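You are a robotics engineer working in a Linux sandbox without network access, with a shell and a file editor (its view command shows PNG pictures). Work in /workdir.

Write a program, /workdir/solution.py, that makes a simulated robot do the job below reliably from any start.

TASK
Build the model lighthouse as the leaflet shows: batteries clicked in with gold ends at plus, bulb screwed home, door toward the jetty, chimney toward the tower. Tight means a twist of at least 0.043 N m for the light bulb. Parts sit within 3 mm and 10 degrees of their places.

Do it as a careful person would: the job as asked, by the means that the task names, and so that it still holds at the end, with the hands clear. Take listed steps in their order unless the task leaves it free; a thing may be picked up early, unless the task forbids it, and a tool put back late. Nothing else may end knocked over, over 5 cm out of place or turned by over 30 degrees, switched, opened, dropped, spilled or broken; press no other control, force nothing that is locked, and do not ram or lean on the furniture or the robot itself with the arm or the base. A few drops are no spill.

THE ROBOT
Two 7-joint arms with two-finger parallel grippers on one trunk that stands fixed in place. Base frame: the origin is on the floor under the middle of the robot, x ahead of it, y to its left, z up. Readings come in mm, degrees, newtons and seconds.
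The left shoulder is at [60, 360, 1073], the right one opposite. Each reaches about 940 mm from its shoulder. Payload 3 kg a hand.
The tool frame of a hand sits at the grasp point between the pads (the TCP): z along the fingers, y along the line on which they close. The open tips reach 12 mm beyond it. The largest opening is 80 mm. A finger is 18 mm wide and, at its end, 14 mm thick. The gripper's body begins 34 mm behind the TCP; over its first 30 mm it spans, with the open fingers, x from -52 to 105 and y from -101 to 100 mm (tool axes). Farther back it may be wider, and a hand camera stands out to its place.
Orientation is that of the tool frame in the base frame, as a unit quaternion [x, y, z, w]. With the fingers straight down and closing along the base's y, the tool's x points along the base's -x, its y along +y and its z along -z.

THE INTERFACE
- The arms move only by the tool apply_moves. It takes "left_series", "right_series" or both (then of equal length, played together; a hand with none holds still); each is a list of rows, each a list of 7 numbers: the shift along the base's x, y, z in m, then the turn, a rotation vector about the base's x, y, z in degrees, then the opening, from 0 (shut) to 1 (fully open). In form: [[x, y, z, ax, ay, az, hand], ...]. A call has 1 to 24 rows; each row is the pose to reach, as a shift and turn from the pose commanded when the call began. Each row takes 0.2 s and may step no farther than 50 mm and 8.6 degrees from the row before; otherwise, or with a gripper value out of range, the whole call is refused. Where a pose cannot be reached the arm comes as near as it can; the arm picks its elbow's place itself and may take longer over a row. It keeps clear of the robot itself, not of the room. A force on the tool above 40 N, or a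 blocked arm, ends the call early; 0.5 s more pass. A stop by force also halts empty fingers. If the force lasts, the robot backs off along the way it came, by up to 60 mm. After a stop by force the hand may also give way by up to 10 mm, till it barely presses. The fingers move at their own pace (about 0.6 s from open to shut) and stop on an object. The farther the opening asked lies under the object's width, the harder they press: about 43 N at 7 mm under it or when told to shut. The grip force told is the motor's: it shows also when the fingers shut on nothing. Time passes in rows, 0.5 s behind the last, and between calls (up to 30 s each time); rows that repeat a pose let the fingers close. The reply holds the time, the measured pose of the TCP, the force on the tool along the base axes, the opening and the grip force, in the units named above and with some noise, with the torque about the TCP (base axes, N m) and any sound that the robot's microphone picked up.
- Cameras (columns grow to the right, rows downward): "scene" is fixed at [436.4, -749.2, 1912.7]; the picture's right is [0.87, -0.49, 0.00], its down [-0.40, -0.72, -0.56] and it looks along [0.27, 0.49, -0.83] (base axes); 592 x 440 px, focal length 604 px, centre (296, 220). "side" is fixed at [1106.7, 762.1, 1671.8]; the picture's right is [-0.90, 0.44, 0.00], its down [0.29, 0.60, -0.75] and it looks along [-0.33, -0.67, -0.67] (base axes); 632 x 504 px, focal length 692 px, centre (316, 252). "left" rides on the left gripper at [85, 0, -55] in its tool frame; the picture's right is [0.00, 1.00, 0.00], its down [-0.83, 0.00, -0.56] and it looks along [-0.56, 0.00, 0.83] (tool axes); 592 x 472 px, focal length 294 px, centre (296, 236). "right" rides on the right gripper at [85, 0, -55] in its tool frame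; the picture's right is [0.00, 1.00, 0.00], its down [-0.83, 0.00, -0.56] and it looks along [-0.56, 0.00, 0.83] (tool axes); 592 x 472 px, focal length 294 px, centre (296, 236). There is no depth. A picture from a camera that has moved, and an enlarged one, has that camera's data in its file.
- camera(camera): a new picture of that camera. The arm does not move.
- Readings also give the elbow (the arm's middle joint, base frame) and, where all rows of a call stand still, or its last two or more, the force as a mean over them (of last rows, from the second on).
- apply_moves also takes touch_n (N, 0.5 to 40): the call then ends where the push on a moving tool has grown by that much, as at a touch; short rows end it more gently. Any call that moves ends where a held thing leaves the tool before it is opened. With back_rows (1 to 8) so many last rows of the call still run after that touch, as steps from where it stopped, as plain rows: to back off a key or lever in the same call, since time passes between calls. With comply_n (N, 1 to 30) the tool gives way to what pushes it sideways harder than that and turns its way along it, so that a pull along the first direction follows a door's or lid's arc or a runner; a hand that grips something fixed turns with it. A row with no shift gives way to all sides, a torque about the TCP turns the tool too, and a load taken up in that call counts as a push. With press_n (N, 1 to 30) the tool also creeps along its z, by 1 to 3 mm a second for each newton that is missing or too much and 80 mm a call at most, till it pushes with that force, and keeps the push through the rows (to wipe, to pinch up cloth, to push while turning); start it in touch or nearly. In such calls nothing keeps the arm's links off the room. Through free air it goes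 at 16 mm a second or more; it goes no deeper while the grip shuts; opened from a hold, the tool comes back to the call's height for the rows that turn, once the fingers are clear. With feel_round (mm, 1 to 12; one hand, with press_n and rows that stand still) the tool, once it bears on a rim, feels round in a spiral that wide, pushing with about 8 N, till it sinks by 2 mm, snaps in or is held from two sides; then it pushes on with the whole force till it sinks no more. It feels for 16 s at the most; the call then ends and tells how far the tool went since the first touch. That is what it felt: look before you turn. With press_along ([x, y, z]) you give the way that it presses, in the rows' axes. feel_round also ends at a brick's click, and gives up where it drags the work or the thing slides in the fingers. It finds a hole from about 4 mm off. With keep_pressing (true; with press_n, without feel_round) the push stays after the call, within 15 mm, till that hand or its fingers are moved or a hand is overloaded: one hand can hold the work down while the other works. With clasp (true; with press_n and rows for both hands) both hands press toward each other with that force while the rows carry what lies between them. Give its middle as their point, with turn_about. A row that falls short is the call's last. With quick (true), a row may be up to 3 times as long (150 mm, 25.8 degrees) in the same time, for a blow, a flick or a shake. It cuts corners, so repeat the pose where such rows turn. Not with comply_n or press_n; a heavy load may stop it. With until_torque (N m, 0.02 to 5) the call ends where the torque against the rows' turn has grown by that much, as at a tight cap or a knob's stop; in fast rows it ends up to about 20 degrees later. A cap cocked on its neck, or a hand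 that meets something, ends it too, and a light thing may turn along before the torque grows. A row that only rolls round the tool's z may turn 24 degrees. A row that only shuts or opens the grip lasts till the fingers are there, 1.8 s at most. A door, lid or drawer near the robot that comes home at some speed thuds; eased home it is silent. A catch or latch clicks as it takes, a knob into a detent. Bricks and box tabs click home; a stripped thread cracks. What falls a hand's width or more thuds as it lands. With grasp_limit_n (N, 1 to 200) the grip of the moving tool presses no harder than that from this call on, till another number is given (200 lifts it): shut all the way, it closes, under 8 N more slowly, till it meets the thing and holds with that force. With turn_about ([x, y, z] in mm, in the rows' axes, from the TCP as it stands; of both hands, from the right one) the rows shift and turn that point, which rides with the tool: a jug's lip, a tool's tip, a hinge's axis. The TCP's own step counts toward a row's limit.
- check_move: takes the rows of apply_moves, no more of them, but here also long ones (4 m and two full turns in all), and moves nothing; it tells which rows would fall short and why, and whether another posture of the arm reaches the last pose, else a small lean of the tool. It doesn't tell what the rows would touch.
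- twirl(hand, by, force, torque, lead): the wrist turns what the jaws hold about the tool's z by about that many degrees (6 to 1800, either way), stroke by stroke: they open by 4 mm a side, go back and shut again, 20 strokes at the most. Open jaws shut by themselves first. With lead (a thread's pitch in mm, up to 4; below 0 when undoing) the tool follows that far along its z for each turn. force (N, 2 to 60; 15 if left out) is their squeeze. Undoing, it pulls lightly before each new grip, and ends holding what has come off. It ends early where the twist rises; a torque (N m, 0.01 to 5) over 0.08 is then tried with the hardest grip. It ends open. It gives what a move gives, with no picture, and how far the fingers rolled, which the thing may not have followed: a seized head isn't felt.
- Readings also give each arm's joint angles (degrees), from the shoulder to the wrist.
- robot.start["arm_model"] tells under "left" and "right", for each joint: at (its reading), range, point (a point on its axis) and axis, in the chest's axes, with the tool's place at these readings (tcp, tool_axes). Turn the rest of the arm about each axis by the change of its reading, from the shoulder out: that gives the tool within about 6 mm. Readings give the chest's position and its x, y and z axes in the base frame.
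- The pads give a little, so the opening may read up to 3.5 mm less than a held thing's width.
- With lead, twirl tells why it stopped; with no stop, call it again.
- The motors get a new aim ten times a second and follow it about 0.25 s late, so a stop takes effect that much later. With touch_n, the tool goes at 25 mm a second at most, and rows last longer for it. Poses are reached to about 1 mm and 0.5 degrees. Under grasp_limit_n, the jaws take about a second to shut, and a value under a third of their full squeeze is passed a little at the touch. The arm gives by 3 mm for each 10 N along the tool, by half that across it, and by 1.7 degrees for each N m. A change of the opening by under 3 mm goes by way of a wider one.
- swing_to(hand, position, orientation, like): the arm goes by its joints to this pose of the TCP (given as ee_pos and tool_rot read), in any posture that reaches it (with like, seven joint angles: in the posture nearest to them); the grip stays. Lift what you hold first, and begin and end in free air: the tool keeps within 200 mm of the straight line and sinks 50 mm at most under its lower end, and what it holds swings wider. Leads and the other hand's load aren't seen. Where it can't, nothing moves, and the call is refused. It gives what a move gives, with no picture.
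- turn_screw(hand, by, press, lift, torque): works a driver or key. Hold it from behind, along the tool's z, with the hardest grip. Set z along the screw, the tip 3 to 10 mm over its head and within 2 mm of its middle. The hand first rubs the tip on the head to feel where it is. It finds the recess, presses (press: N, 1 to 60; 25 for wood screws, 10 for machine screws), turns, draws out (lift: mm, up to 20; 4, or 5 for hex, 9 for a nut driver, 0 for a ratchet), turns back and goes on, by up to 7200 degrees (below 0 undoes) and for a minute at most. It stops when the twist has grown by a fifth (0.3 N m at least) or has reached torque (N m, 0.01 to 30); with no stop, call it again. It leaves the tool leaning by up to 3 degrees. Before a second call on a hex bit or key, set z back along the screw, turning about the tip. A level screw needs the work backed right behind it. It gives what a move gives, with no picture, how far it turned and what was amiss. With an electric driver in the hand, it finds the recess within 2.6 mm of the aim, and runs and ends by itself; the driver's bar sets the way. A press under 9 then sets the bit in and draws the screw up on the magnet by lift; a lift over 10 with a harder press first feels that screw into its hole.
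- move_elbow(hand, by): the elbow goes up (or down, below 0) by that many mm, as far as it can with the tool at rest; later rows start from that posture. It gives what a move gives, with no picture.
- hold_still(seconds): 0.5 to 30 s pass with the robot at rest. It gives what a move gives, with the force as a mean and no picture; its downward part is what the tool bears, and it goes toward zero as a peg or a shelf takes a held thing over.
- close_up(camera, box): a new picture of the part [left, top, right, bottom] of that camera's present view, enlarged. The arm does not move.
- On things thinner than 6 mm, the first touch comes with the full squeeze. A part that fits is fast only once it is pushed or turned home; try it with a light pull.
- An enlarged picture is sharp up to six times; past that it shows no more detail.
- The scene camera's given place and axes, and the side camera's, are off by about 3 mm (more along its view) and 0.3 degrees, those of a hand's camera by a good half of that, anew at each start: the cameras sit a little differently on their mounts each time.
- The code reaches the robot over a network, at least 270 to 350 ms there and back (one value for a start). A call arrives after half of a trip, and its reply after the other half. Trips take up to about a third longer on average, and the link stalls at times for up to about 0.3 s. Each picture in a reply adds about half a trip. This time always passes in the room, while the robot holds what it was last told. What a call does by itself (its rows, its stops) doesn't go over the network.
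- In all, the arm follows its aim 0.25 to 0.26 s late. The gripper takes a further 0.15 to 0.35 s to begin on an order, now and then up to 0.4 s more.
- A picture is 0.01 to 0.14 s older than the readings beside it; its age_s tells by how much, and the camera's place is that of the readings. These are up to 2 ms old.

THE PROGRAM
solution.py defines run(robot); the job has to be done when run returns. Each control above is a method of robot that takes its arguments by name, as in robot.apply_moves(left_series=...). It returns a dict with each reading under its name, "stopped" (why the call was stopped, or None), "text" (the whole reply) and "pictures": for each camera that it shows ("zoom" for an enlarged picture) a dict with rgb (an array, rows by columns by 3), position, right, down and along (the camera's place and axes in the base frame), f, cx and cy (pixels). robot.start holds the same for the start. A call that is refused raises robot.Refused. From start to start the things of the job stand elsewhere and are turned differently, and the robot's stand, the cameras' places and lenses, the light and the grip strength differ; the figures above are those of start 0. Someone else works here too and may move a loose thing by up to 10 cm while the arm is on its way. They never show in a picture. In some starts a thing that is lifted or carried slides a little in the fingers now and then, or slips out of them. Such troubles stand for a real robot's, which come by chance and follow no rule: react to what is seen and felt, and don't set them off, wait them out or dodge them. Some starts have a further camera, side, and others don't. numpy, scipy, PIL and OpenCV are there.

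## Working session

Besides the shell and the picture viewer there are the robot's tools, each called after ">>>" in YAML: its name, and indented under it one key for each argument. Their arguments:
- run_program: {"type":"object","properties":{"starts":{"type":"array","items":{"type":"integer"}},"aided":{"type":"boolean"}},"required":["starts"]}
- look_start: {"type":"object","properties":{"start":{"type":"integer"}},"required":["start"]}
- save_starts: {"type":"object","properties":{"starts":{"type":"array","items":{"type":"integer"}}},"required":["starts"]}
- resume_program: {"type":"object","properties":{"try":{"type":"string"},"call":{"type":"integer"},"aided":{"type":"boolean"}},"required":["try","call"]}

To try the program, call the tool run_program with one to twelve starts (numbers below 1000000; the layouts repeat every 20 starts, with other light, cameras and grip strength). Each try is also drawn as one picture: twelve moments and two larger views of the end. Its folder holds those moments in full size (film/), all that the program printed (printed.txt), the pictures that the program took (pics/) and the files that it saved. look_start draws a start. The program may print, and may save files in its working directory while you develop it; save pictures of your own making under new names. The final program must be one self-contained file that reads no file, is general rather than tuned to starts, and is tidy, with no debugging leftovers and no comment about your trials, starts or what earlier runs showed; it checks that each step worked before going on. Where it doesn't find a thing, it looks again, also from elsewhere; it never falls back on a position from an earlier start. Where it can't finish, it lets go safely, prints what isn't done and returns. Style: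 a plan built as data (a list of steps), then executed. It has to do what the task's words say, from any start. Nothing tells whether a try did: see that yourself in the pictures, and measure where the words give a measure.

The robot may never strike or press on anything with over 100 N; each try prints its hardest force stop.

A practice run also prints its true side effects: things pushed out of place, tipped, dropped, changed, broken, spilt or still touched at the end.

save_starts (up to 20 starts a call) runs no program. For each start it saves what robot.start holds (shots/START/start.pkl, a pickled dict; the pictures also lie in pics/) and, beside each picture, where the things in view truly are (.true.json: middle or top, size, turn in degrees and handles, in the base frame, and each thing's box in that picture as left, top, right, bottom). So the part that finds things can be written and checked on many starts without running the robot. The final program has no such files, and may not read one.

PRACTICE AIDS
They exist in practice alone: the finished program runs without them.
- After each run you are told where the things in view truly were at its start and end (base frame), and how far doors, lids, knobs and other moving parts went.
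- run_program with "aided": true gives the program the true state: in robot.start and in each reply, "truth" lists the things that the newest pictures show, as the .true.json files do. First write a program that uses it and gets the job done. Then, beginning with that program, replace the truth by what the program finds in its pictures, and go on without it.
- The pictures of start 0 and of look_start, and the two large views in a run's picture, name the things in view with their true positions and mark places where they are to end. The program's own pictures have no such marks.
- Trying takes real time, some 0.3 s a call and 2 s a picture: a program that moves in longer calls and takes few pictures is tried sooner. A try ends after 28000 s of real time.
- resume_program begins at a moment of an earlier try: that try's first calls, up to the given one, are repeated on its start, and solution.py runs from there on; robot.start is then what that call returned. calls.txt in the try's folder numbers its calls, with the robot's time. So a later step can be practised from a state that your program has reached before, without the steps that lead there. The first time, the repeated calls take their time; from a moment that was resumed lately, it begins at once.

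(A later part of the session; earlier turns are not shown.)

```bash
cd /workdir; cat src/5_*.py
```

```text
# ---------------------------------------------------------------- planning

TILTS = (0, 8, -8, 15, -15, 22, -22, 28, 33)    # of the hand against an upright part
LETTING_GO = 7      # how far the fingers open to let go
SWAY = 10           # the room left for a part to slide or swing in the fingers
RELAY = 6           # the cost of laying a part down on its way
SWEEP = 40          # how far a part is swept out of a tight place


@dataclass(eq=False)
class Part:
    kind: Kind
    pose: np.ndarray
    built_in: bool = False

    @property
    def cloud(self):
        return apply(self.pose, self.kind.shape.cloud)

    @property
    def middle(self):
        return apply(self.pose, self.kind.shape.middle)

    def covers(self, points):
        """Which points lie over or under the part."""
        shape = self.kind.shape
        level = np.c_[points[:, :2], np.full(len(points), self.middle[2])]
        return (abs(apply(inv(self.pose), level) - shape.middle) < shape.high - shape.middle).all(1)


@dataclass(eq=False)
class Site:
    """What is known of the work place: the island, the parts, and the area that they lay in."""
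    parts: list
    area: tuple = ((-np.inf, -np.inf), (np.inf, np.inf))
    stands: list = field(default_factory=list)

    @property
    def island(self):
        return self.parts[0]

    @property
    def floor(self):
        return self.island.pose[2, 3]

    def cloud(self):
        return np.vstack([part.cloud for part in self.parts]
                         + [apply(pose, kind.stand.cloud) for kind, pose in self.stands])

    def built_in(self):
        return [part for part in self.parts if part.built_in]

    def loose(self, kind):
        return [part for part in self.parts if part.kind is kind and not part.built_in]

    def forget(self, part):
        self.parts = [other for other in self.parts if other is not part]

    def without(self, part):
        return replace(self, parts=[other for other in self.parts if other is not part])

    def move_island(self, pose):
        change = pose @ inv(self.island.pose)
        for part in self.built_in():
            part.pose = change @ part.pose

    def screens(self, eye, point, radius, without=None):
        """The parts that may hide from the eye what lies within radius of the point."""
        sight = np.linspace(eye, point, 30)
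        return [(part.kind.shape, part.pose) for part in self.parts if part is not without
                and norm(sight - part.middle, axis=1).min() < radius + part.kind.shape.radius]

    def vacant(self, level, points):
        """Which places are free for a part: on the board or, at a higher level, on other things."""
        covered = np.array([part.covers(points) for part in self.parts])
        tall = [part is not self.island and part.cloud[:, 2].max() > self.floor + level + 6
                for part in self.parts]
        return ~covered[tall].any(0) & (covered.any(0) == (level > 0))

    def mark_area(self):
        """Notes the area that the kit takes up, and the stands that parts lie in."""
        cloud = self.cloud()[:, :2]
        self.area = cloud.min(0) - 4, cloud.max(0) + 4
        self.stands = [(part.kind, part.pose) for part in self.parts
                       if part.kind.stand and tilt_of(part.pose) < 10]

    def outside(self, points):
        """How far the points lie outside the kit's area."""
        return np.maximum(self.area[0] - points[..., :2], points[..., :2] - self.area[1]).max(-1)

    def remoteness(self, points):
        """How deep the points lie in the strip behind the island's middle, hard to get at."""
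        x, y = (points[..., :2] - self.island.pose[:2, 3]).T
        return np.maximum(np.minimum(x, ISLAND.shape.radius + 30 - abs(y)), 0)

    def sunk(self, points):
        """How deep the points dip into the clutter that may lie beside and behind the kit."""
        beyond = self.outside(np.maximum(points, (self.area[0][0], -np.inf, 0)))
        return (self.floor + 14 + np.clip(0.7 * beyond, 0, 70) - points[..., 2]).max(-1)

    def berths(self, kind):
        """The free poses for a part of that kind in the stands."""
        others = KDTree(np.vstack([part.cloud[:, :2] for part in self.parts]))
        poses = [pose @ frame((x, 0, 0)) @ turn for owner, pose in self.stands if owner is kind
                 for x in kind.berths for turn in spins(2)]
        return [pose for pose in poses
                if others.query(apply(pose, kind.shape.cloud)[:, :2])[0].min() > 8]

    def clearings(self, part, shoulders, attitudes, count):
        """Poses for a part in free places of the board: near it, roomy and within easy reach."""
        others, radius = KDTree(self.cloud()[:, :2]), part.kind.shape.radius
        spots = np.mgrid[tuple(slice(low, high, 8) for low, high in zip(*self.area))]
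        spots = spots.reshape(2, -1).T
        spots = spots[(self.outside(spots) < -0.6 * radius)
                      & ~np.any([other.covers(spots) for other in self.parts], axis=0)]
        room = others.query(spots)[0] - radius
        reach = KDTree(np.array(shoulders)[:, :2]).query(spots)[0]
        costs = (norm(spots - part.middle[:2], axis=1) + 4 * np.maximum(45 - room, 0)
                 + 2 * np.maximum(reach - 720, 0))
        chosen, poses = [], []
        for spot in spots[room > -0.2 * radius][costs[room > -0.2 * radius].argsort()]:
            if len(chosen) < count and all(norm(spot - other) > 35 for other in chosen):
                chosen.append(spot)
        for spot, attitude in itertools.product(chosen, attitudes):
            alike = part.kind.alike(attitude)
            for yaw in np.arange(0, 360 / alike, 45) if alike else [0]:
                pose = frame((*spot, self.floor)) @ spin(heading(self.island.pose[:, 0]) + yaw)
                cloud = apply(pose @ attitude, part.kind.shape.cloud)
                if self.outside(cloud).max() < 0 and others.query(cloud[:, :2])[0].min() > 10:
                    poses.append(pose @ attitude)
        return poses


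@dataclass(eq=False)
class Grasp:
    """How a part is held and, once that is planned, where it is taken and set down."""
    arm: Arm
    part: Part
    grip: Grip
    hold: np.ndarray            # the part's pose in the tool frame
    cost: float
    pick: np.ndarray = None     # the part's pose where it is taken, in the turn that suits the hand
    place: np.ndarray = None    # the same where it is let go
    rise: float = 0             # how high over that place the hand has to stop
    rest: np.ndarray = None     # the pose that it then comes to on the board; None in its seat

    @property
    def opening(self):
        return min(self.grip.width + self.grip.gap, WIDEST)

    def tool(self, pose, height=0):
        """The tool's pose with the part at that height over a pose."""
        return raised(pose @ inv(self.hold), height)


@dataclass(eq=False)
class Sweep:
    """A level stroke of the fingertips."""
    arm: Arm
    opening: float
    start: np.ndarray
    shift: np.ndarray
    cost: float


def cheapest(grasps):
    feasible = [grasp for grasp in grasps if grasp and grasp.cost < np.inf]
    return min(feasible, key=lambda grasp: grasp.cost, default=None)


def plain_holds(kind, grip):
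    """Tool poses, in the part's frame, that come from its top; with their costs."""
    for tilt in TILTS:
        if abs(tilt) <= grip.lean:
            sine, cosine = np.sin(np.radians(tilt)), np.cos(np.radians(tilt))
            at = (6 * sine, 0, grip.low + 12 * cosine + 9 * abs(sine))
            yield tool_pose(at, 0, tilt=tilt), 0


def slanting_holds(kind, grip):
    """Tool poses that come from any side, for a part that has fallen over; with their costs."""
    if abs(grip.aside) < 1 and kind.lies != (UPRIGHT,):
        waist = (0, 0, np.clip(kind.shape.middle[2], grip.low + 4, grip.low + 6.5))
        cloud = apply(spin(90 - grip.across), kind.shape.cloud)
        for tilt in range(-180, 180, 12):
            tool = tool_pose(waist, 0, tilt=tilt)
            back = max(0, -30 - apply(inv(tool), cloud)[:, 2].min())
            for x, z, cost in ((0, 0, 2), (0, 7, 3), (6, 8, 4), (-6, 8, 4)):
                yield tool @ frame((x, 0, -max(z, back))), cost


class Planner:
    """Plans how a part gets to its seat: straight, or laid down and taken anew on the way."""

    def __init__(self, site, arms, part, shunned=()):
        self.site, self.arms, self.part, self.shunned = site.without(part), arms, part, shunned
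        self.kind, self.cloud = part.kind, self.site.cloud()

    def grasps(self, family, tight=False):
        """The holds of a family for both hands; tight ones come down with less room to spare."""
        found = []
        for arm, grip in itertools.product(self.arms, self.kind.grips):
            grip = replace(grip, gap=8, cost=grip.cost + 4) if tight else grip
            for side in (0, 180) if self.kind.symmetry == 1 or grip.aside else (0,):
                axes = spin(grip.across - 90) @ frame((0, grip.aside, 0), (0, 0, side))
                for tool, cost in family(self.kind, replace(grip, across=grip.across + side)):
                    found.append(Grasp(arm, self.part, grip, inv(axes @ tool), grip.cost + cost))
        return found

    def clearings(self, attitudes, count):
        return self.site.clearings(self.part, [arm.shoulder for arm in self.arms], attitudes, count)

    def upright_rests(self):
        upright = [attitude for attitude in self.kind.attitudes() if tilt_of(attitude) < 10]
        return self.site.berths(self.kind) or self.clearings(upright, 6)

    def any_rests(self):
        return self.site.berths(self.kind) + self.clearings(self.kind.attitudes(), 3)

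    def awkwardness(self, arm, tools):
        """The costs of these tool poses, apart from the things around them."""
        corners = (tools[:, :3, :3] @ HAND_CORNERS.T + tools[:, :3, 3:]).transpose(0, 2, 1)
        *_, roll, tilt = arm.stance(tools).T
        costs = (np.maximum(arm.strain(tools), arm.strain(raised(tools, 80))) + abs(roll) / 5
                 + np.maximum(self.site.sunk(corners), 0) / 10 + np.maximum(tilt / 24, -tilt / 14))
        for who, tool in self.shunned:
            near = abs(tools - tool)[:, :3] < (0.3, 0.3, 0.3, 15)
            costs += 4 * (who is arm) * near.all((1, 2))
        return np.where(corners[..., 2].min(1) < self.site.floor + 5, np.inf, costs)

    def approach(self, grasp, poses, opening, fall=0, extra=0):
        """Of these poses of the part, the one that the hand comes down to best.

        Gives the cost, the pose, and how far above it (at most by fall) the hand must stop.
        """
        best, tools = (np.inf, None, 0), poses @ inv(grasp.hold)
        usable = ((abs(tools[:, 2, 1]) < 0.45) & (tools[:, 2, 2] < -0.3) & (
            lowest(tools, fingertips(opening)) > lowest(poses, self.kind.shape.cloud) + 0.5))
        if not usable.any():
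            return best
        poses, tools, boxes = poses[usable], tools[usable], hand_boxes(grasp.grip.width, opening)
        costs = self.awkwardness(grasp.arm, tools) + (extra + 0 * usable)[usable]
        for k in costs.argsort()[:40]:
            if costs[k] >= best[0]:
                break
            for margin, price in ((1, 4), (2.5, 2), (4, 1), (8, 0)):
                rise = max(0, headroom(tools[k], boxes, self.cloud, margin))
                if rise > fall:
                    break
                if costs[k] + price + 4 * rise / (fall + 1) < best[0]:
                    best = costs[k] + price + 4 * rise / (fall + 1), poses[k], rise
        return best

    def taking(self, grasp, pose):
        cost, pick, _ = self.approach(grasp, self.kind.turns(pose), grasp.opening)
        return grasp.cost + cost, pick

    def seating(self, grasp, seat, fall):
        cost, place, rise = self.approach(
            grasp, self.kind.turns(seat), grasp.grip.width + LETTING_GO, fall, grasp.grip.risk)
        return replace(grasp, cost=cost, place=place, rise=rise, rest=None)

    def leanings(self, rest):
        """The poses from which the part, let go, sinks to that rest; and their costs."""
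        spot = frame((*apply(rest, self.kind.shape.middle)[:2], self.site.floor))
        leans = (12, 22) if tilt_of(rest) < 10 else (12,)
        turns = [UPRIGHT] + [apply(spin(heading(rest[:, 1]) + side), (lean, 0, 0))
                             for lean in leans for side in range(0, 360, 45)]
        poses = [self.kind.turns(spot @ self.kind.lying(frame(turn=turn) @ rest)) for turn in turns]
        return np.concatenate(poses), np.repeat(norm(turns, axis=1) / 2.5, len(poses[0]))

    def laying(self, grasp, rest, poses, extra=0):
        cost, place, _ = self.approach(grasp, poses, grasp.grip.width + LETTING_GO, extra=extra)
        return replace(grasp, cost=cost, place=place, rise=0, rest=rest)

    def search(self, grasps, rests, seat, fall, leaning=False):
        """The first move of the cheapest way to the seat, with the part laid down at any rests."""
        landings = [self.leanings(rest) if leaning else (self.kind.turns(rest),) for rest in rests]
        taking = cache(lambda grasp, k: self.taking(grasp, rests[k])[0])
        laying = cache(lambda grasp, k: self.laying(grasp, rests[k], *landings[k]))
        firsts = {grasp: self.taking(grasp, self.part.pose) for grasp in grasps}
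        firsts = {grasp: first for grasp, first in firsts.items() if first[0] < np.inf}
        if not firsts:
            return None
        onward = {grasp: self.seating(grasp, seat, fall) for grasp in (grasps if rests else firsts)}
        for _ in range(3 if leaning else 1):
            ends = {grasp: end.cost for grasp, end in onward.items() if end.cost < np.inf}
            for k in range(len(rests)):
                rest_of_way = RELAY + min((taking(grasp, k) + cost for grasp, cost in ends.items()),
                                          default=np.inf)
                for grasp in onward if leaning else firsts:
                    if rest_of_way < onward[grasp].cost:
                        move = laying(grasp, k)
                        if move.cost + rest_of_way < onward[grasp].cost:
                            onward[grasp] = replace(move, cost=move.cost + rest_of_way)
            best = cheapest(replace(onward[grasp], pick=pick, cost=cost + onward[grasp].cost)
                            for grasp, (cost, pick) in firsts.items())
            if best:
                return best

    def next_move(self, seat, fall):
        """The next move on the part's way to its seat, or None if there is no way."""
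        plain, tight = self.grasps(plain_holds), self.grasps(plain_holds, tight=True)
        move = self.search(plain, [], seat, fall)
        if not move or move.cost > 16:
            move = self.search(plain + tight, self.upright_rests(), seat, fall)
        return move or self.search(tight + self.grasps(slanting_holds, tight=True),
                                   self.any_rests(), seat, fall, leaning=True)

    def put_down(self, grasp):
        """The best way to get the part out of the hand: where it was taken, or in a free place."""
        for rests in ([grasp.pick], self.upright_rests(), self.any_rests()):
            move = cheapest(self.laying(grasp, rest, *self.leanings(rest)) for rest in rests)
            if move:
                return move
        return replace(grasp, place=grasp.pick, rest=grasp.pick)

    def move_aside(self):
        """The best move that lays the part upright somewhere else, or None."""
        rests = [rest for rest in self.upright_rests()
                 if norm(rest[:2, 3] - self.part.pose[:2, 3]) > 40]
        moves = []
        for grasp in self.grasps(plain_holds) + self.grasps(plain_holds, tight=True):
            cost, pick = self.taking(grasp, self.part.pose)
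            if cost < np.inf:
                move = cheapest(self.laying(grasp, rest, self.kind.turns(rest)) for rest in rests)
                moves.append(move and replace(move, pick=pick, cost=cost + move.cost))
        return cheapest(moves)

    def ways_out(self):
        """The level directions in which the part can be swept to more room, with their costs."""
        cloud = self.part.cloud
        walls = KDTree(self.cloud[self.cloud[:, 2] > cloud[:, 2].min() + 3, :2])
        for way in spins(16)[:, :3, 0]:
            rooms = [walls.query((cloud + share * SWEEP * way)[:, :2])[0].min()
                     for share in (0, 0.25, 0.5, 0.75, 1)]
            if min(rooms) > min(rooms[0] - 2, 3) and rooms[-1] > 4:
                goal = self.part.middle + SWEEP * way
                offsets = self.cloud - goal
                crowding = (offsets[:, 2] / 2 - norm(offsets[:, :2], axis=1)).max() + 60
                yield way, (max(crowding, 0) + max(self.site.outside(goal) + 15, 0)
                            + self.site.remoteness(goal)) / 3

    def sweeps(self, arm, way, opening, finger):
        """Ways for a fingertip to push the part from behind or to drag it by its top."""
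        cloud, middle = self.part.cloud, self.part.middle
        bottom, top = cloud[:, 2].min(), cloud[:, 2].max()
        tools = np.array([tool_pose((0, 0, 0), yaw, tilt=tilt) @ frame((0, finger, -12))
                          for yaw in range(0, 360, 15) for tilt in (0, -12, -22, 15, 30, 45)])
        tools[:, 2, 3] -= lowest(tools, fingertips(opening))
        behind = ((middle - cloud) @ way).max() + 20
        for back, height, price in ((behind, bottom + 4, 0), (behind, top - 5, 4), (0, top - 2, 8)):
            starts = frame((*(middle - back * way)[:2], height)) @ tools
            shift = (max(back - 20, 0) + SWEEP + 10) * way
            costs = price + np.maximum(self.awkwardness(arm, starts),
                                       self.awkwardness(arm, frame(shift) @ starts))
            for start, cost in zip(starts, costs):
                yield Sweep(arm, opening, start, shift, cost)

    def sweep_out(self):
        """The best sweep that gets the part out of a place where it can't be gripped, or None."""
        hands = itertools.product(self.arms, ((0, 0), (WIDEST, 47), (WIDEST, -47)))
        sweeps = [replace(sweep, cost=sweep.cost + price)
                  for (arm, fingers), (way, price) in itertools.product(hands, self.ways_out())
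                  for sweep in self.sweeps(arm, way, *fingers) if sweep.cost < np.inf]
        for sweep in sorted(sweeps, key=lambda sweep: sweep.cost):
            boxes = hand_boxes(sweep.opening, sweep.opening)
            if all(headroom(frame(share * sweep.shift) @ sweep.start, boxes, self.cloud, 2) <= 0
                   for share in (0, 0.25, 0.5, 0.75, 1)):
                return sweep


def route(site, arm, goal, held=None):
    """Poses on the way to a goal, clear of all things. A part is carried as low as may be."""
    boxes, load = hand_boxes(0, arm.width if held else WIDEST), HAND_CORNERS
    cloud = site.without(held and held.part).cloud()
    start, end = arm.stance(arm.pose), arm.stance(goal)
    if held:
        load = apply(held.hold, held.part.kind.shape.cloud)
        boxes = np.r_[boxes, [[load.min(0) - SWAY, load.max(0) + SWAY]]]
        start[2] = end[2] = min(start[2], end[2])

    def heights(poses, margin):
        return poses[:, 2, 3] + [
            max(0, headroom(pose, boxes, cloud, margin), site.sunk(apply(pose, HAND_CORNERS)) + 30,
                site.sunk(apply(pose, load)) + 6) for pose in poses]

    def toll(poses):
        at = poses[:, :3, 3]
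        return (((heights(poses, 14) - site.floor) / 40) ** 3 * (1 + site.island.covers(at) / 2)
                + np.minimum(arm.strain(poses), 1000) + np.maximum(site.outside(at) + 25, 0)
                + site.remoteness(at) * 0.7 + 1)

    far = norm((end - start)[:2]) > 60
    stances = detour(start, end, toll) if held and far else drawn_in(start, end, arm)
    path = np.array([arm.pose, *path_through(stances, 18 if held else 24)])
    needs = maximum_filter1d(heights(path, 10), 3)
    rising, falling = np.maximum.accumulate(needs), np.maximum.accumulate(needs[::-1])[::-1]
    path[:, 2, 3] = np.minimum(rising, falling)
    return [*path, goal]


def drawn_in(start, end, arm):
    """The stances of a straight way, drawn in toward the shoulder as far as the reach demands."""
    line = np.linspace(start, end, 5)
    inward = np.pad(unit(arm.shoulder[:2] - line[1:-1, :2]), ((1, 1), (0, 4)))
    return min((line + pull * inward for pull in range(0, 200, 40)),
               key=lambda way: np.isinf(arm.strain(np.array(path_through(way, 24)))).sum())


def detour(start, end, toll):
    """The stances, beside the straight line and turned from it, that cost the least toll."""
    count = int(norm((end - start)[:2]) / 25) + 1
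    ahead = (end - start) / count
    cells = np.mgrid[-1:count + 3, -5:6, -6:7].reshape(3, -1).T
    stances = start + cells @ [ahead, (-ahead[1], ahead[0], 0, 0, 0, 0), (0, 0, 0, 15, 0, 0)]
    tolls = toll(np.array([tool_pose(s[:3], *s[3:]) for s in stances]))
    lattice = KDTree(cells)
    first, last = lattice.query([(0, 0, 0), (count, 0, 0)])[1]
    links = lattice.sparse_distance_matrix(lattice, 1.8).tocsr().multiply(tolls)
    onward, way = dijkstra(links, indices=last, return_predecessors=True)[1], [first]
    while way[-1] != last:
        way.append(onward[way[-1]])
    return stances[way]
```

```bash
cd /workdir; sed -n 1,330p src/6_*.py
```

```text
# ---------------------------------------------------------------- finding things

ABSENT = 0.3        # the share of a part's edges under which it is taken to be gone
SURE = 0.55         # the same, from which a fit is believed
GOOD = 0.72         # the same, from which no better fit is looked for
VIEWPOINTS = [(700, 200, 1040), (715, 110, 1000), (680, 350, 1000), (560, 200, 1040)]
TABLE_HEIGHTS = (750, 720, 780, 690, 810)
LEVELS = (0, 9, 24)     # of the board, the island's water and its rock

# How far a pose may be off: shifts along x, y, z, and turns about them.
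ON_THE_LEVEL = (4, 4, 0, 0, 0, 6)
ANYHOW = (4, 4, 5, 7, 7, 6)
IN_HAND = (2.5, 0.4, 3.5, 1, 4, 1)
SLID = (7, 1, 7, 5, 7, 5)
SEATED = (1, 1, 2.5, 2, 2, 2)
NUDGED = (2, 2, 0, 0, 0, 1)


def refine(view, kind, guess, spread, axes=np.eye(4)):
    """Refines a part's pose. Its turn is the more doubtful, the smaller it is."""
    turning = max(1, 40 / kind.shape.radius) if kind.alike(guess) else 0
    return locate(view, kind.shape, guess, np.multiply(spread, [1, 1, 1, 1, 1, turning]), axes)


def refine_widely(view, kind, guess, spread):
    """Refines a pose within the spread, or beyond it where that fits clearly better."""
    pose, agreement = refine(view, kind, guess, spread)
    if agreement < GOOD:
        other, better = refine(view, kind, guess, ANYHOW)
        if better > agreement + 0.12 and norm(other[:3, 3] - guess[:3, 3]) < 25:
            return other, better
    return pose, agreement


def triangulate(views, kind, guess, spread):
    """Refines a part's pose in several pictures at once. Gives it and the edges' agreement."""
    def place(view, x):
        return inv(view.pose) @ guess @ frame(x[:3], x[3:])

    sights = [(view, kind.shape, partial(place, view)) for view in views]
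    spread = np.maximum(np.multiply(spread, [1, 1, 1, 1, 1, kind.symmetry > 0]), 1e-3)
    numbers, agreement = best_fit(fit(sights, spread, 0 * spread, reach) for reach in (NEAR, FAR))
    return guess @ frame(numbers[:3], numbers[3:]), agreement


def best_of(view, kind, fits):
    """Of the fits, the one whose edges and colours agree best, upright in doubt; and how well."""
    rated = [(pose, agreement * view.colouring(kind, pose)
              * min(1, view.exposure(kind.shape, pose) / 0.8)) for pose, agreement in fits]
    return max(rated, key=lambda result: result[1] + 0.05 * result[0][2, 2])


class Surveyor:
    """Moves the hands about the work place and keeps track of what lies where."""

    def __init__(self, robot, needed):
        self.arms = [Arm(robot, side) for side in ("right", "left")]
        self.needed = Counter(needed)
        self.site = None
        self.held = None        # the grasp, while a hand holds a part
        self.shunned = []       # (arm, tool pose) of this step's picks that failed

    def move(self, arm, goal):
        waypoints = route(self.site, arm, goal, self.held) if self.site else [goal]
        arm.go(*waypoints, stride=20 if self.held else 40)

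    def park(self, arm):
        if not arm.resting:
            self.move(arm, arm.rest)
        if arm.twist > 20:
            arm.untwist()

    def travel(self, arm, goal):
        """Brings a hand to a pose, with the other one out of the way."""
        for other in self.arms:
            if other is not arm or arm.twist > 55 and not self.held:
                self.park(other)
        self.move(arm, goal)

    def viewpoints(self):
        """Brings the hands in turn over the table; gives each with its picture."""
        for (x, y, z), arm in itertools.product(VIEWPOINTS, self.arms):
            self.travel(arm, tool_pose((x, y * arm.sign, z), -180 * arm.sign, tilt=20))
            built = self.site.built_in() if self.site else []
            yield arm, arm.view(screens=[(part.kind.shape, part.pose) for part in built])

    def close_up(self, arm, kind, pose, without=None, margin=12):
        middle, radius = apply(pose, kind.shape.middle), kind.shape.radius + margin
        return arm.view(middle, radius, self.site.screens(arm.eye, middle, radius, without))

    def look(self, arm, part, guess, spread):
        """Updates a part's pose. Forgets it if it isn't near the guess, the right way round."""
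        view = self.close_up(arm, part.kind, guess, without=part)
        pose, agreement = refine_widely(view, part.kind, guess, spread)
        colouring, if_reversed = (view.colouring(part.kind, pose @ turn) for turn in spins(2))
        if agreement * (0.7 + 0.3 * colouring) < SURE or if_reversed > colouring + 0.3:
            self.site.forget(part)
            raise Trouble("it isn't where it should be")
        part.pose = pose

    def find_island(self):
        for arm, view in self.viewpoints():
            for height in TABLE_HEIGHTS:
                for _, guess in view.spot(ISLAND, frame((0, 0, height)), None, 1):
                    close = arm.view(apply(guess, (0, 0, 42)), 130)
                    pose, agreement = refine(close, ISLAND, guess, (5, 5, 8, 0, 0, 3))
                    if agreement > 0.48:
                        self.site = Site([Part(ISLAND, pose, built_in=True)])
                        return
        raise Trouble("the island is nowhere to be seen")

    def calibrate(self):
        """Finds how the hands' cameras sit, and the island, by viewing that from several sides."""
        island, sights = self.site.island.pose, []
        target = apply(island, (0, 0, 42))

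        def moved(x):
            return island @ frame(x[:3], (0, 0, x[3]))

        def correction(x, arm):
            return frame(*x[4:].reshape(2, 2, 3)[self.arms.index(arm)])

        def place(arm, view, x):
            return inv(view.pose @ correction(x, arm)) @ moved(x)

        for arm in self.arms[::-1]:
            for yaw, lean in ((-180, 35), (-180, 12), (-90, 12), (0, 12), (80, 12)):
                self.travel(arm, arm.facing(target, yaw, lean))
                view = arm.view(target, 105)
                sights.append((view, ISLAND.shape, partial(place, arm, view)))
        spread = np.array([10, 10, 10, 3] + 2 * [2, 2, 2, 0.4, 0.4, 0.4])
        numbers, agreement = fit(sights, spread, 0 * spread, FAR)
        if agreement < 0.5:
            raise Trouble("the hands' views of the island don't agree")
        self.site.island.pose = moved(numbers)
        for arm in self.arms:
            arm.lens = arm.lens @ correction(numbers, arm)

    def follow_island(self, arm):
        """Takes up a shift of the island, if the hand has a good sight of it."""
        island = self.site.island
        view = self.close_up(arm, ISLAND, island.pose, without=island)
        pose, agreement = refine(view, ISLAND, island.pose, NUDGED)
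        if agreement >= SURE:
            self.site.move_island(pose)

    def missing(self, kind):
        return self.needed[kind] - sum(part.kind is kind for part in self.site.parts)

    def guesses(self, view, kind, fallen, count):
        """Where a picture may show a part: as laid out, or fallen anyhow. The best come first."""
        ways = itertools.product(kind.attitudes(), LEVELS) if fallen else [(kind.ready(), 0)]
        found = [guess for attitude, level in ways
                 for guess in view.spot(kind, raised(attitude, self.site.floor + level),
                                        partial(self.site.vacant, level), count)]
        return [pose for _, pose in sorted(found, key=lambda guess: -guess[0])]

    def identify(self, view, kind, guess, fallen):
        """The part of that kind that a close-up shows near the guess, and how surely."""
        guesses = [guess, guess @ spin(180)] if kind.symmetry == 1 else [guess]
        if fallen:
            guesses += self.guesses(view, kind, fallen, 1)[:6]
        pose, quality = best_of(
            view, kind, [refine_widely(view, kind, guess, ON_THE_LEVEL) for guess in guesses])
        if fallen and 0.25 < quality < GOOD:
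            pose, quality = best_of(view, kind, [
                refine(view, kind, leant, ANYHOW) for leant in leant_poses(kind, pose)])
        part = Part(kind, pose)
        return part, quality * (part.cloud[:, 2].min() > self.site.floor - 12)

    def admit(self, part):
        if self.missing(part.kind) and all(norm(part.middle - other.middle) > 10
                                           for other in self.site.parts):
            self.site.parts.append(part)

    def scan(self, arm, view, kind, fallen, wary):
        """Looks closely where a picture may show missing parts. Gives the finds left in doubt."""
        tried, doubtful = [], []
        for guess in self.guesses(view, kind, fallen, 2) if self.missing(kind) else []:
            middle = Part(kind, guess).middle
            if self.missing(kind) and len(tried) < 3 and all(norm(middle - m) > 30 for m in tried):
                tried.append(middle)
                close = self.close_up(arm, kind, guess, margin=25 if wary else 12)
                part, quality = self.identify(close, kind, guess, wary)
                if quality >= SURE and wary:
                    doubtful.append((quality, part, close))
                elif quality >= SURE:
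                    self.admit(part)
        return doubtful

    def vantages(self, part, first):
        """Poses of the hands, rated by what they show of a part from a side not yet seen."""
        cloud, boxes, shape = self.site.cloud(), hand_boxes(0, WIDEST), part.kind.shape
        for arm, yaw, lean in itertools.product(self.arms, range(-180, 90, 45), (15, 30, 45)):
            tool, view = arm.facing(part.middle, yaw, lean), copy(arm.whole_view)
            view.pose = tool @ arm.lens
            view.screens = self.site.screens(view.pose[:3, 3], part.middle, shape.radius)
            one, other = (unit(eye[:3, 3] - part.middle) for eye in (view.pose, first.pose))
            if arm.strain(tool[None])[0] < 3 and headroom(tool, boxes, cloud, 20) <= 0:
                with suppress(Trouble):
                    points = view.outline(shape, inv(view.pose) @ part.pose)[0]
                    yield len(points) * min(norm(one - other), 0.45), arm, tool

    def confirm(self, part, first):
        """Views a doubtful find from another side, and admits it if one pose fits both views."""
        kind, vantages = part.kind, list(self.vantages(part, first))
        if not vantages:
            return
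        _, arm, tool = max(vantages, key=lambda vantage: vantage[0])
        self.travel(arm, tool)
        views = first, self.close_up(arm, kind, part.pose, margin=25)
        rivals = part, self.identify(views[1], kind, part.pose, fallen=True)[0]
        fits = [triangulate(views, kind, rival.pose, ANYHOW) for rival in rivals
                if norm(rival.middle - part.middle) < 20]
        part.pose, quality = best_fit(best_of(view, kind, fits) for view in views)
        if quality >= SURE:
            self.admit(part)

    def survey(self, lost=None):
        """Finds the loose parts anew, going from viewpoint to viewpoint while any is missing."""
        self.site.parts = self.site.built_in()
        for number, (arm, view) in enumerate(self.viewpoints()):
            doubtful = []
            for kind in sorted(KINDS, key=lambda kind: kind is lost):
                doubtful += self.scan(arm, view, kind, fallen=False, wary=kind is lost)
            for kind in KINDS if number else []:
                doubtful += self.scan(arm, view, kind, fallen=True, wary=True)
            for _, part, close in sorted(doubtful, key=lambda find: -find[0]):
                if self.missing(part.kind):
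                    self.confirm(part, close)
            if not any(map(self.missing, KINDS)) or number > 2 and lost and not self.missing(lost):
                return

    def measure(self, parts):
        """Views built-in parts from several sides. Gives pose and agreement of those in sight."""
        views = {part: [] for part in parts}
        for arm, (yaw, lean) in itertools.product(self.arms[::-1], ((-180, 30), (0, 22))):
            self.travel(arm, arm.facing(apply(self.site.island.pose, (0, 0, 105)), yaw, lean))
            for part in parts:
                with suppress(Trouble):
                    view = self.close_up(arm, part.kind, part.pose, without=part)
                    if view.exposure(part.kind.shape, part.pose) > 0.25:
                        views[part].append(view)
        return {part: triangulate(seen, part.kind, part.pose,
                                  NUDGED if part.kind is ISLAND else ANYHOW)
                for part, seen in views.items() if seen}

    def prepare(self):
        self.find_island()
        self.calibrate()
        self.survey()
        self.site.mark_area()


def leant_poses(kind, pose):
    """The pose, and that part propped up on one side or another."""
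    middle = apply(pose, kind.shape.middle)
    return [pose] + [frame(middle + 4 * UP, apply(spin(side), (18, 0, 0))) @ frame(-middle) @ pose
                     for side in range(0, 360, 60)]


# ---------------------------------------------------------------- building

ATTEMPTS = 10       # at each step
ROUNDS = 3          # of building, and of mending what the inspection finds
HOVER = 60

# How far a part may lie beside its seat and over it.
SNUG, PASSABLE, UNFASTENED = (2.2, 2), (2.8, 2.6), (4.4, 7)


@dataclass(frozen=True)
class Step:
    """A part, its seat in the island's frame, and how it is made fast there."""
    kind: Kind
    seat: tuple
    entry: float        # how high over the seat it begins to engage
    fall: float = 0     # how high over the seat it may be let go
    fasten: str = ""

    def stands_on(self, other):
        upper, lower = (Part(step.kind, frame(step.seat)) for step in (self, other))
        return upper.middle[2] > lower.middle[2] and lower.covers(upper.middle[None])[0]


class Builder(Surveyor):
    """Carries out the steps of a plan."""

    def __init__(self, robot, plan):
        super().__init__(robot, [step.kind for step in plan])
        self.seating = None     # the last grasp by which this step's part went to its seat
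        self.built = {}         # the part of each step that is done

    def planner(self, part, site=None):
        return Planner(site or self.site, self.arms, part, self.shunned)

    def grip(self, grasp):
        """Comes down over the part, makes sure that it is between the fingers, and grips it."""
        arm, part = grasp.arm, grasp.part
        arm.opening = grasp.opening
        self.shunned.append((arm, grasp.tool(grasp.pick)))
        self.travel(arm, grasp.tool(grasp.pick, HOVER))
        self.look(arm, part, grasp.pick, ON_THE_LEVEL)
        grasp.pick, tool = part.pose, grasp.tool(part.pose)
        arm.settle(raised(tool, part.cloud[:, 2].max() + 4 - lowest(tool, fingertips(arm.opening))))
        arm.go(tool, stride=5, touch_n=4)
        self.look(arm, part, grasp.pick, ON_THE_LEVEL)
        if arm.pose[2, 3] - tool[2, 3] > 2.5:
            raise Trouble("the fingers met something on their way down")
        if norm(part.middle - apply(grasp.pick, part.kind.shape.middle)) > 3.5:
            raise Trouble("it has shifted")
        arm.set_opening(0, grasp_limit_n=part.kind.squeeze)
        if arm.width > grasp.grip.width + 1.5:
            arm.set_opening(arm.width + LETTING_GO)
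            arm.lift(1.5)
            arm.set_opening(0)
        if not grasp.grip.fits(arm.width):
            self.site.forget(part)
            raise Trouble(f"the fingers shut to {arm.width:.0f} mm, not {grasp.grip.width:.0f} mm")
        self.shunned.pop()
        centring = (arm.pose[:3, 3] - tool[:3, 3]) @ tool[:3, 1] * tool[:3, 1]
        grasp.hold, self.held = inv(arm.pose) @ frame(centring) @ grasp.pick, grasp

    def check_hold(self):
        """Measures how the part sits in the fingers. Tells whether it could be made out."""
        grasp, arm, part = self.held, self.held.arm, self.held.part
        expected, axes = arm.pose @ grasp.hold, spin(arm.stance(arm.pose)[3])
        if not grasp.grip.fits(arm.width):
            raise Trouble("it has slipped out of the fingers")
        view = self.close_up(arm, part.kind, expected, without=part)
```

```bash
cd /workdir; sed -n 331,620p src/6_*.py; cat dev/replay.py dev/hook.py
```

```text
        pose, agreement = refine(view, part.kind, expected, IN_HAND, axes)
        if agreement < SURE:
            swung = [arm.pose @ frame(turn=(0, k * 15, 0)) @ grasp.hold for k in range(-6, 7)]
            pose, agreement = best_fit(refine(view, part.kind, at, SLID, axes) for at in swung)
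        if agreement >= SURE:
            grasp.hold, part.pose = inv(arm.pose) @ pose, pose
            if norm(turn_between(expected, pose)) > 8:
                raise Trouble("it has swung in the fingers")
        return agreement >= SURE

    def let_go(self):
        grasp, self.held = self.held, None
        grasp.part.pose = grasp.arm.pose @ grasp.hold
        grasp.arm.set_opening(grasp.grip.width + LETTING_GO)
        grasp.arm.lift(HOVER - 15)

    def set_down(self, move, checking=True):
        """Carries the held part to its place on the board, lowers it there and lets it go."""
        self.held, arm = move, move.arm
        self.travel(arm, move.tool(move.place, 20))
        if checking and abs(move.grip.aside) < 1:
            self.check_hold()
        arm.go(move.tool(move.place, -2), stride=3, touch_n=4)
        self.let_go()
        self.look(arm, move.part, move.rest, ON_THE_LEVEL)

    def insert(self, step):
        """Carries the held part over its seat and lowers it until it has engaged."""
        grasp, arm = self.held, self.held.arm
        within, above = inv(self.site.island.pose) @ grasp.place, step.entry + 12 + SWAY
        self.travel(arm, grasp.tool(grasp.place, above))
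        for shift in ((0, 0), (0, 0), (1, 0), (-1, 0), (0, 1), (0, -1)):
            if not self.check_hold():
                raise Trouble("it doesn't sit in the fingers as it was taken")
            goal = frame((*shift, 0)) @ grasp.tool(self.site.island.pose @ within)
            arm.settle(raised(goal, max(step.entry, grasp.rise) + 4))
            arm.go(raised(goal, grasp.rise or -1), stride=2.5, touch_n=6, comply_n=1.5)
            if arm.pose[2, 3] - goal[2, 3] < max(step.entry - 2.5, grasp.rise + 1.5):
                return
            arm.go(raised(goal, above), stride=10)
            grasp.part.pose = arm.pose @ grasp.hold
            self.follow_island(arm)
        raise Trouble("it doesn't go into its seat")

    def free_hands(self):
        """Lays down what is held, and raises the hands clear of the kit."""
        if self.held and self.held.arm.holds(self.held.grip):
            with suppress(Trouble):
                self.set_down(self.planner(self.held.part).put_down(self.held), checking=False)
        if self.held:
            self.site.forget(self.held.part)
            self.held = None
        for arm in self.arms:
            if arm.opening == 0:
                arm.set_opening(arm.width + LETTING_GO)
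            if not arm.resting:
                arm.lift(30)

    def seat(self, step):
        return self.site.island.pose @ frame(step.seat)

    def is_in(self, step, pose, play=SNUG):
        """Whether a part in that pose is in the step's seat."""
        off, symmetry, (beside, over) = inv(self.seat(step)) @ pose, step.kind.symmetry, play
        twist = abs(wrap(heading(off[:, 0]) * symmetry)) / max(symmetry, 1)
        lifts = (apply(off, step.kind.shape.cloud) - step.kind.shape.cloud)[:, 2]
        return (norm(off[:2, 3]) < beside and max(tilt_of(off), twist) < 3.2 * beside
                and -2 < off[2, 3] < over and lifts.max() < 1.4 * over)

    def making_room(self, step, part):
        """A move that takes away a neighbour which keeps the hands from the part, or None."""
        others = [other for other in self.site.parts if other is not part and not other.built_in]
        for other in sorted(others, key=lambda other: norm(other.middle - part.middle))[:4]:
            move = self.planner(other).move_aside()
            if move and self.planner(part, self.site.without(other)).next_move(
                    self.seat(step), step.fall):
                return move

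    def sweep_out(self, part):
        """Sweeps a part toward more room, if a fingertip can get at it. It has to be found anew."""
        if sweep := self.planner(part).sweep_out():
            arm, arm.opening = sweep.arm, sweep.opening
            self.travel(arm, raised(sweep.start, HOVER))
            arm.settle(raised(sweep.start, 30))
            arm.go(sweep.start, stride=4, touch_n=3)
            arm.go(frame(sweep.shift) @ arm.pose, stride=5, touch_n=8)
            arm.lift(HOVER)
        self.site.forget(part)

    def bring(self, step):
        """Takes a part of the step's kind to its seat, by way of handier places if need be."""
        for _ in range(5):
            parts = self.site.loose(step.kind)
            move = (cheapest(self.planner(part).next_move(self.seat(step), step.fall)
                             for part in parts) or self.making_room(step, parts[0]))
            if not move:
                self.sweep_out(parts[0])
                break
            self.grip(move)
            if move.rest is None:
                self.seating = move
                self.insert(step)
                return move.part
            self.set_down(move)
        raise Trouble("no hand can take it from where it lies to its seat")

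    def click_in(self, step, part):
        """Lets the battery go over its clips and presses it home with the shut fingertips."""
        arm = self.seating.arm
        home = min((self.seat(step) @ tool_pose((0, 0, BATTERY.shape.high[2] + 12), yaw)
                    for yaw in (0, 180)), key=lambda pose: norm(turn_between(arm.pose, pose)))
        if self.held:
            self.let_go()
            self.look(arm, part, raised(self.seat(step), 3), SEATED)
            if not self.is_in(step, part.pose, UNFASTENED):
                raise Trouble("it doesn't lie on its clips")
        else:
            self.travel(arm, raised(home, HOVER))
        arm.opening = 0
        arm.settle(raised(home, 12))
        for force in (10, 14, 14):
            arm.go(raised(home, -8), stride=2, touch_n=force)
            if "snap" in arm.reply["text"]:
                break
        height = arm.pose[2, 3] - home[2, 3]
        arm.lift(HOVER - 15)
        if not -4 < height < 1.2:
            self.site.forget(part)
            raise Trouble("it doesn't click into its clips")

    def screw_in(self, step, part):
        """Turns the bulb, gripped along its axis, until it is tight."""
        if self.held and (norm(self.held.hold[:2, 3]) > 2.5 or tilt_of(self.held.hold) < 173):
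            self.let_go()
            self.look(self.seating.arm, part, part.pose, SEATED)
        if not self.held:
            part.pose = frame((*self.seat(step)[:2, 3], part.pose[2, 3]))
            planner = self.planner(part)
            self.seating = planner.search(planner.grasps(plain_holds), [], self.seat(step), 0)
            if not self.seating:
                raise Trouble("no hand can grip it from above")
            self.grip(self.seating)
        arm, self.held = self.seating.arm, None
        part.pose = self.seat(step)
        if not any(arm.twirl(by=1440, force=10, torque=0.075, lead=1.8) for _ in range(4)):
            raise Trouble("it doesn't get tight")
        arm.lift(HOVER - 15)

    def return_to_seat(self):
        grasp = self.seating
        self.travel(grasp.arm, grasp.tool(grasp.place, grasp.rise + HOVER))

    def find_again(self, step, attempt):
        """Looks for the step's part: in its seat if it got that far, else all over the table."""
        if self.seating and self.missing(step.kind):
            self.return_to_seat()
            guess = raised(self.seat(step), 3)
            view = self.close_up(self.seating.arm, step.kind, guess)
            fits = [refine_widely(view, step.kind, guess, SEATED)]
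            pose, quality = best_of(view, step.kind, fits)
            if quality >= SURE:
                self.confirm(Part(step.kind, pose), view)
        seated = any(self.is_in(step, part.pose, UNFASTENED) for part in self.site.loose(step.kind))
        if self.missing(step.kind) or attempt % 3 == 0 and not seated:
            self.survey(step.kind)
        if not self.site.loose(step.kind):
            raise Trouble("it is nowhere to be seen")

    def try_step(self, step):
        seated = [part for part in self.site.loose(step.kind)
                  if self.is_in(step, part.pose, UNFASTENED if step.fasten else SNUG)]
        part = seated[0] if seated and self.seating else self.bring(step)
        if step.fasten:
            getattr(self, step.fasten)(step, part)
        elif self.held:
            self.let_go()
        else:
            self.return_to_seat()
        self.look(self.seating.arm, part, self.seat(step), SEATED)
        if not self.is_in(step, part.pose):
            raise Trouble("it doesn't sit right in its seat")
        part.pose, part.built_in, self.built[step] = self.seat(step), True, part

    def build(self, step):
        self.seating, self.shunned = None, []
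        for attempt in range(1, ATTEMPTS + 1):
            try:
                if attempt > 1:
                    self.free_hands()
                self.find_again(step, attempt)
                self.try_step(step)
                return
            except Trouble as trouble:
                print(f"{step.kind.name}, attempt {attempt}: {trouble}")
        raise Trouble(f"gave up on the {step.kind.name}")

    def inspect(self):
        """The steps to be done again: their parts have left their seats, or stand on such.

        A part under others is hard to see; it counts as shifted only if one of those has too.
        """
        fast = [step for step in self.built if step.fasten]
        steps = [step for step in self.built
                 if step not in fast and not any(other.stands_on(step) for other in fast)]
        found, faulty = self.measure([self.site.island, *map(self.built.get, steps)]), []
        pose, agreement = found.get(self.site.island, (None, 0))
        if agreement >= SURE:
            self.site.move_island(pose)
        for step in reversed(steps):
            pose, agreement = found.get(self.built[step], (self.seat(step), 1))
            upper = [other for other in steps if other.stands_on(step)]
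            if upper and not any(other in faulty for other in upper):
                continue
            if agreement < ABSENT:
                print(f"{step.kind.name}: it isn't in its seat any more")
                self.site.forget(self.built.pop(step))
                faulty.append(step)
            elif agreement >= SURE and not self.is_in(step, pose, PASSABLE):
                print(f"{step.kind.name}: it has shifted in its seat")
                self.built[step].pose = pose
                faulty.append(step)
        return [step for step in steps if step in faulty or any(map(step.stands_on, faulty))]

    def dismantle(self, steps):
        """Takes these steps' parts off the model, from the top down, and lays them on the board."""
        for part in [self.built.pop(step) for step in reversed(steps) if step in self.built]:
            part.built_in = False
            try:
                if move := self.planner(part).move_aside():
                    self.grip(move)
                    self.set_down(move)
            except Trouble as trouble:
                print(f"{part.kind.name}, taking it off: {trouble}")
                self.free_hands()

    def withdraw(self):
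        self.free_hands()
        for arm in self.arms:
            self.park(arm)


# ---------------------------------------------------------------- the plan

PLAN = [
    *(Step(BATTERY, (HOLDER[0], y, 27.2), entry=12, fall=17, fasten="click_in")
      for y in reversed(BAYS)),
    Step(JETTY, (35, -49, 9), entry=11),
    Step(COTTAGE, (*HOLDER, 24), entry=15),
    Step(ROOF, (*HOLDER, 50), entry=6),
    Step(CHIMNEY, (24, 20, 80), entry=10),
    *(Step(kind, (*POST, 24 + 24 * k), entry=130 - 24 * k, fall=80)
      for k, kind in enumerate(DRUMS)),
    Step(GALLERY, (*POST, 144), entry=10, fall=4),
    Step(BULB, (*POST, 145.8), entry=10, fasten="screw_in"),
    Step(LANTERN, (*POST, 151.3), entry=25),
    Step(DOME, (*POST, 178.6), entry=7),
]


def run(robot):
    builder, to_do = Builder(robot, PLAN), list(PLAN)
    try:
        builder.prepare()
        for _ in range(ROUNDS):
            builder.dismantle(to_do)
            while to_do:
                builder.build(to_do[0])
                to_do.pop(0)
            to_do = builder.inspect()
            if not to_do:
                break
    except (Trouble, robot.Refused) as trouble:
        print(f"Stopped: {trouble}")
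    with suppress(Trouble, robot.Refused):
        builder.withdraw()
    if to_do:
        print("Not done: " + ", ".join(step.kind.name for step in to_do))
    else:
        print("The lighthouse is built.")
import sys,os,glob,pickle,re,time
sys.path.insert(0,'/workdir')
from solution import *
np.set_printoptions(precision=1,suppress=True,linewidth=200)
def load(run,start):
    d=f'/workdir/runs/{run:03d}_start{start}'
    V=pickle.load(open(d+'/views.pkl','rb'))
    P=[p for p in sorted(glob.glob(d+'/pics/*.png'),key=lambda p:int(os.path.basename(p).split('_')[0])) if not os.path.basename(p).startswith('000')]
    assert len(P)==len(V),(len(P),len(V))
    log=open(d+'/log.txt').read().split('\n')
    cal=[l for l in log if ' CAL ' in l][0]; m=re.search(r'CAL \[(.*?)\] (\S+)',cal)
    I=frame([float(x) for x in m.group(1).split()],(0,0,float(m.group(2))))
    out=[]
    for v,p in zip(V,P):
        out.append(dict(n=v[0],side=v[1],pose=v[2],f=v[3],centre=v[4],arm=v[5],width=v[6],path=p,call=int(os.path.basename(p).split('_')[0]),zoom='zoom' in p))
    return out,I,log
def mkview(v,screens=()):
    rgb=cv2.imread(v['path'])[:,:,::-1]
    fingers=[(FINGER_SHAPE,v['arm']@spin(s)@frame((0,v['width']/2,0))) for s in (0,180)]
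    return View(dict(f=v['f'],cx=v['centre'][0]+.5,cy=v['centre'][1]+.5,rgb=rgb),v['pose'],[*fingers,*screens])
def built(I,k):
    return Site([Part(ISLAND,I,True)]+[Part(s.kind,I@frame(s.seat),True) for s in PLAN[:k]])
def draw(view,kind,pose,text):
    im=np.ascontiguousarray(view.image[:,:,::-1]).astype(np.uint8)
    with suppress(Trouble):
        for u in view.outline(kind.shape,inv(view.pose)@pose)[1]: cv2.circle(im,tuple(np.round(u*16).astype(int).tolist()),14,(255,0,255),-1,cv2.LINE_AA,4)
    cv2.putText(im,text,(3,20),0,0.7,(0,255,255),2); return im


# ======== development logging
import time as _time, pickle as _pickle, traceback as _tb, builtins as _bi
np.set_printoptions(precision=1, suppress=True, linewidth=200)
_L=open('log.txt','w'); _N=[0]; _T=[0.0]; _CALL=[0]
def _log(*a): _bi.print('%.0f/%d'%(_T[0],_CALL[0]),*a,file=_L,flush=True)
def print(*a): _log('PRINT',*a); _bi.print('%.0fs'%_T[0],*a)
_locate=locate
def locate(view,shape,guess,spread,axes=np.eye(4),*a,**k):
    kind=[x for x in KINDS+[ISLAND] if x.shape is shape][0]
    t=_time.process_time(); pose,q=_locate(view,shape,guess,spread,axes,*a,**k); _N[0]+=1
    im=np.ascontiguousarray(view.image[:,:,::-1]).astype(np.uint8)
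    try:
        for u in view.outline(kind.shape,inv(view.pose)@pose)[1]: cv2.circle(im,tuple(np.round(u*16).astype(int).tolist()),14,(255,0,255),-1,cv2.LINE_AA,4)
    except Trouble: pass
    cv2.putText(im,'%d %s %.2f'%(_N[0],kind.name,q),(3,20),0,0.7,(0,255,255),2)
    cv2.imwrite('o%03d.jpg'%_N[0],im)
    import sys; f=sys._getframe(2)
    while f.f_code.co_name in('refine_widely','look','<listcomp>','<genexpr>','refine'): f=f.f_back
    who=f.f_code.co_name
    R=axes[:3,:3].T
    _log('  LOC',_N[0],who,kind.name,'q%.2f c%.2f'%(q,view.colouring(kind,pose)),pose[:3,3],'d',R@(apply(pose,kind.shape.middle)-apply(guess,kind.shape.middle)),R@turn_between(guess,pose),'%.1fs'%(_time.process_time()-t))
    return pose,q
_note=Arm.note
def _n(self,reply):
    _note(self,reply); _T[0]=reply['time_s']
    ex=[l[:150] for l in reply['text'].split('\n') if l.strip() and not l.startswith(('left_','right_','chest','time_s','left joints a','right joints a'))]
    import sys; f=sys._getframe(1); names=[]
    while f and len(names)<4: names.append(f.f_code.co_name); f=f.f_back
    _log('    mv',self.side[0],'<'.join(n for n in names if n not in('play','go')),self.stance(self.pose),'F',reply[self.side+'_contact_force'],'w',self.width,'J',[round(j) for j in reply[self.side+'_joint angles']],*ex)
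Arm.note=_n
_grip=Builder.grip
def _c(self,g):
    _log('PLAN',g.part.kind.name,g.arm.side,g.grip.width,'cost %.1f rise %.1f'%(g.cost,g.rise),g.arm.stance(g.pick@inv(g.hold)),g.arm.stance(g.place@inv(g.hold)),'seat' if g.rest is None else 'relay'); return _grip(self,g)
Builder.grip=_c
_cal=Builder.calibrate
def _k(self):
    _cal(self); P=self.site.island.pose; _log('CAL',P[:3,3],'%.2f'%heading(P[:,0]),[arm.lens[:3,3] for arm in self.arms])
Builder.calibrate=_k
_view=Arm.view; _V=[]
def _v(self,around=None,radius=0,screens=()):
    v=_view(self,around,radius,screens); _V.append((_N[0]+1,self.side,v.pose,v.f,v.centre,self.pose,self.width)); return v
Arm.view=_v
_run=run
_TR={}
class _Spy:
    def __init__(s,r): s._r=r; s.start=r.start; s.Refused=r.Refused; s.n=0
    def __getattr__(s,name):
        def f(**k):
            r=getattr(s._r,name)(**k); s.n+=1; _CALL[0]=s.n
            for t in r.get('truth') or []:
                key=t['name']+('' if t['name']!='battery' else str(t['centre']))
                val=(t.get('centre'),t.get('yaw'),t.get('tilt'))
                if 'pictures' in r and r['pictures'] and _TR.get(key)!=val: _TR[key]=val; _log('  TRUE',t['name'],*val)
            return r
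        return f
def run(robot):
    try: _run(_Spy(robot))
    except Exception: _log(_tb.format_exc()); raise
    finally: _pickle.dump(_V,open('views.pkl','wb')); _log('cpu %.0f'%_time.process_time())
_tri=triangulate
def triangulate(views,kind,guess,spread):
    pose,q=_tri(views,kind,guess,spread); off=inv(guess)@pose; ims=[]
    for view in views:
        im=np.ascontiguousarray(view.image[:,:,::-1]).astype(np.uint8)
        with suppress(Trouble):
            for u in view.outline(kind.shape,inv(view.pose)@pose)[1]: cv2.circle(im,tuple(np.round(u*16).astype(int).tolist()),14,(255,0,255),-1,cv2.LINE_AA,4)
        ims.append(cv2.resize(im,(400,320)))
    _N[0]+=1; cv2.imwrite('o%03d.jpg'%_N[0],np.hstack(ims))
    _log('  TRI',_N[0],kind.name,len(views),'q%.2f'%q,pose[:3,3],'d',off[:3,3],turn_between(np.eye(4),off))
    return pose,q
```

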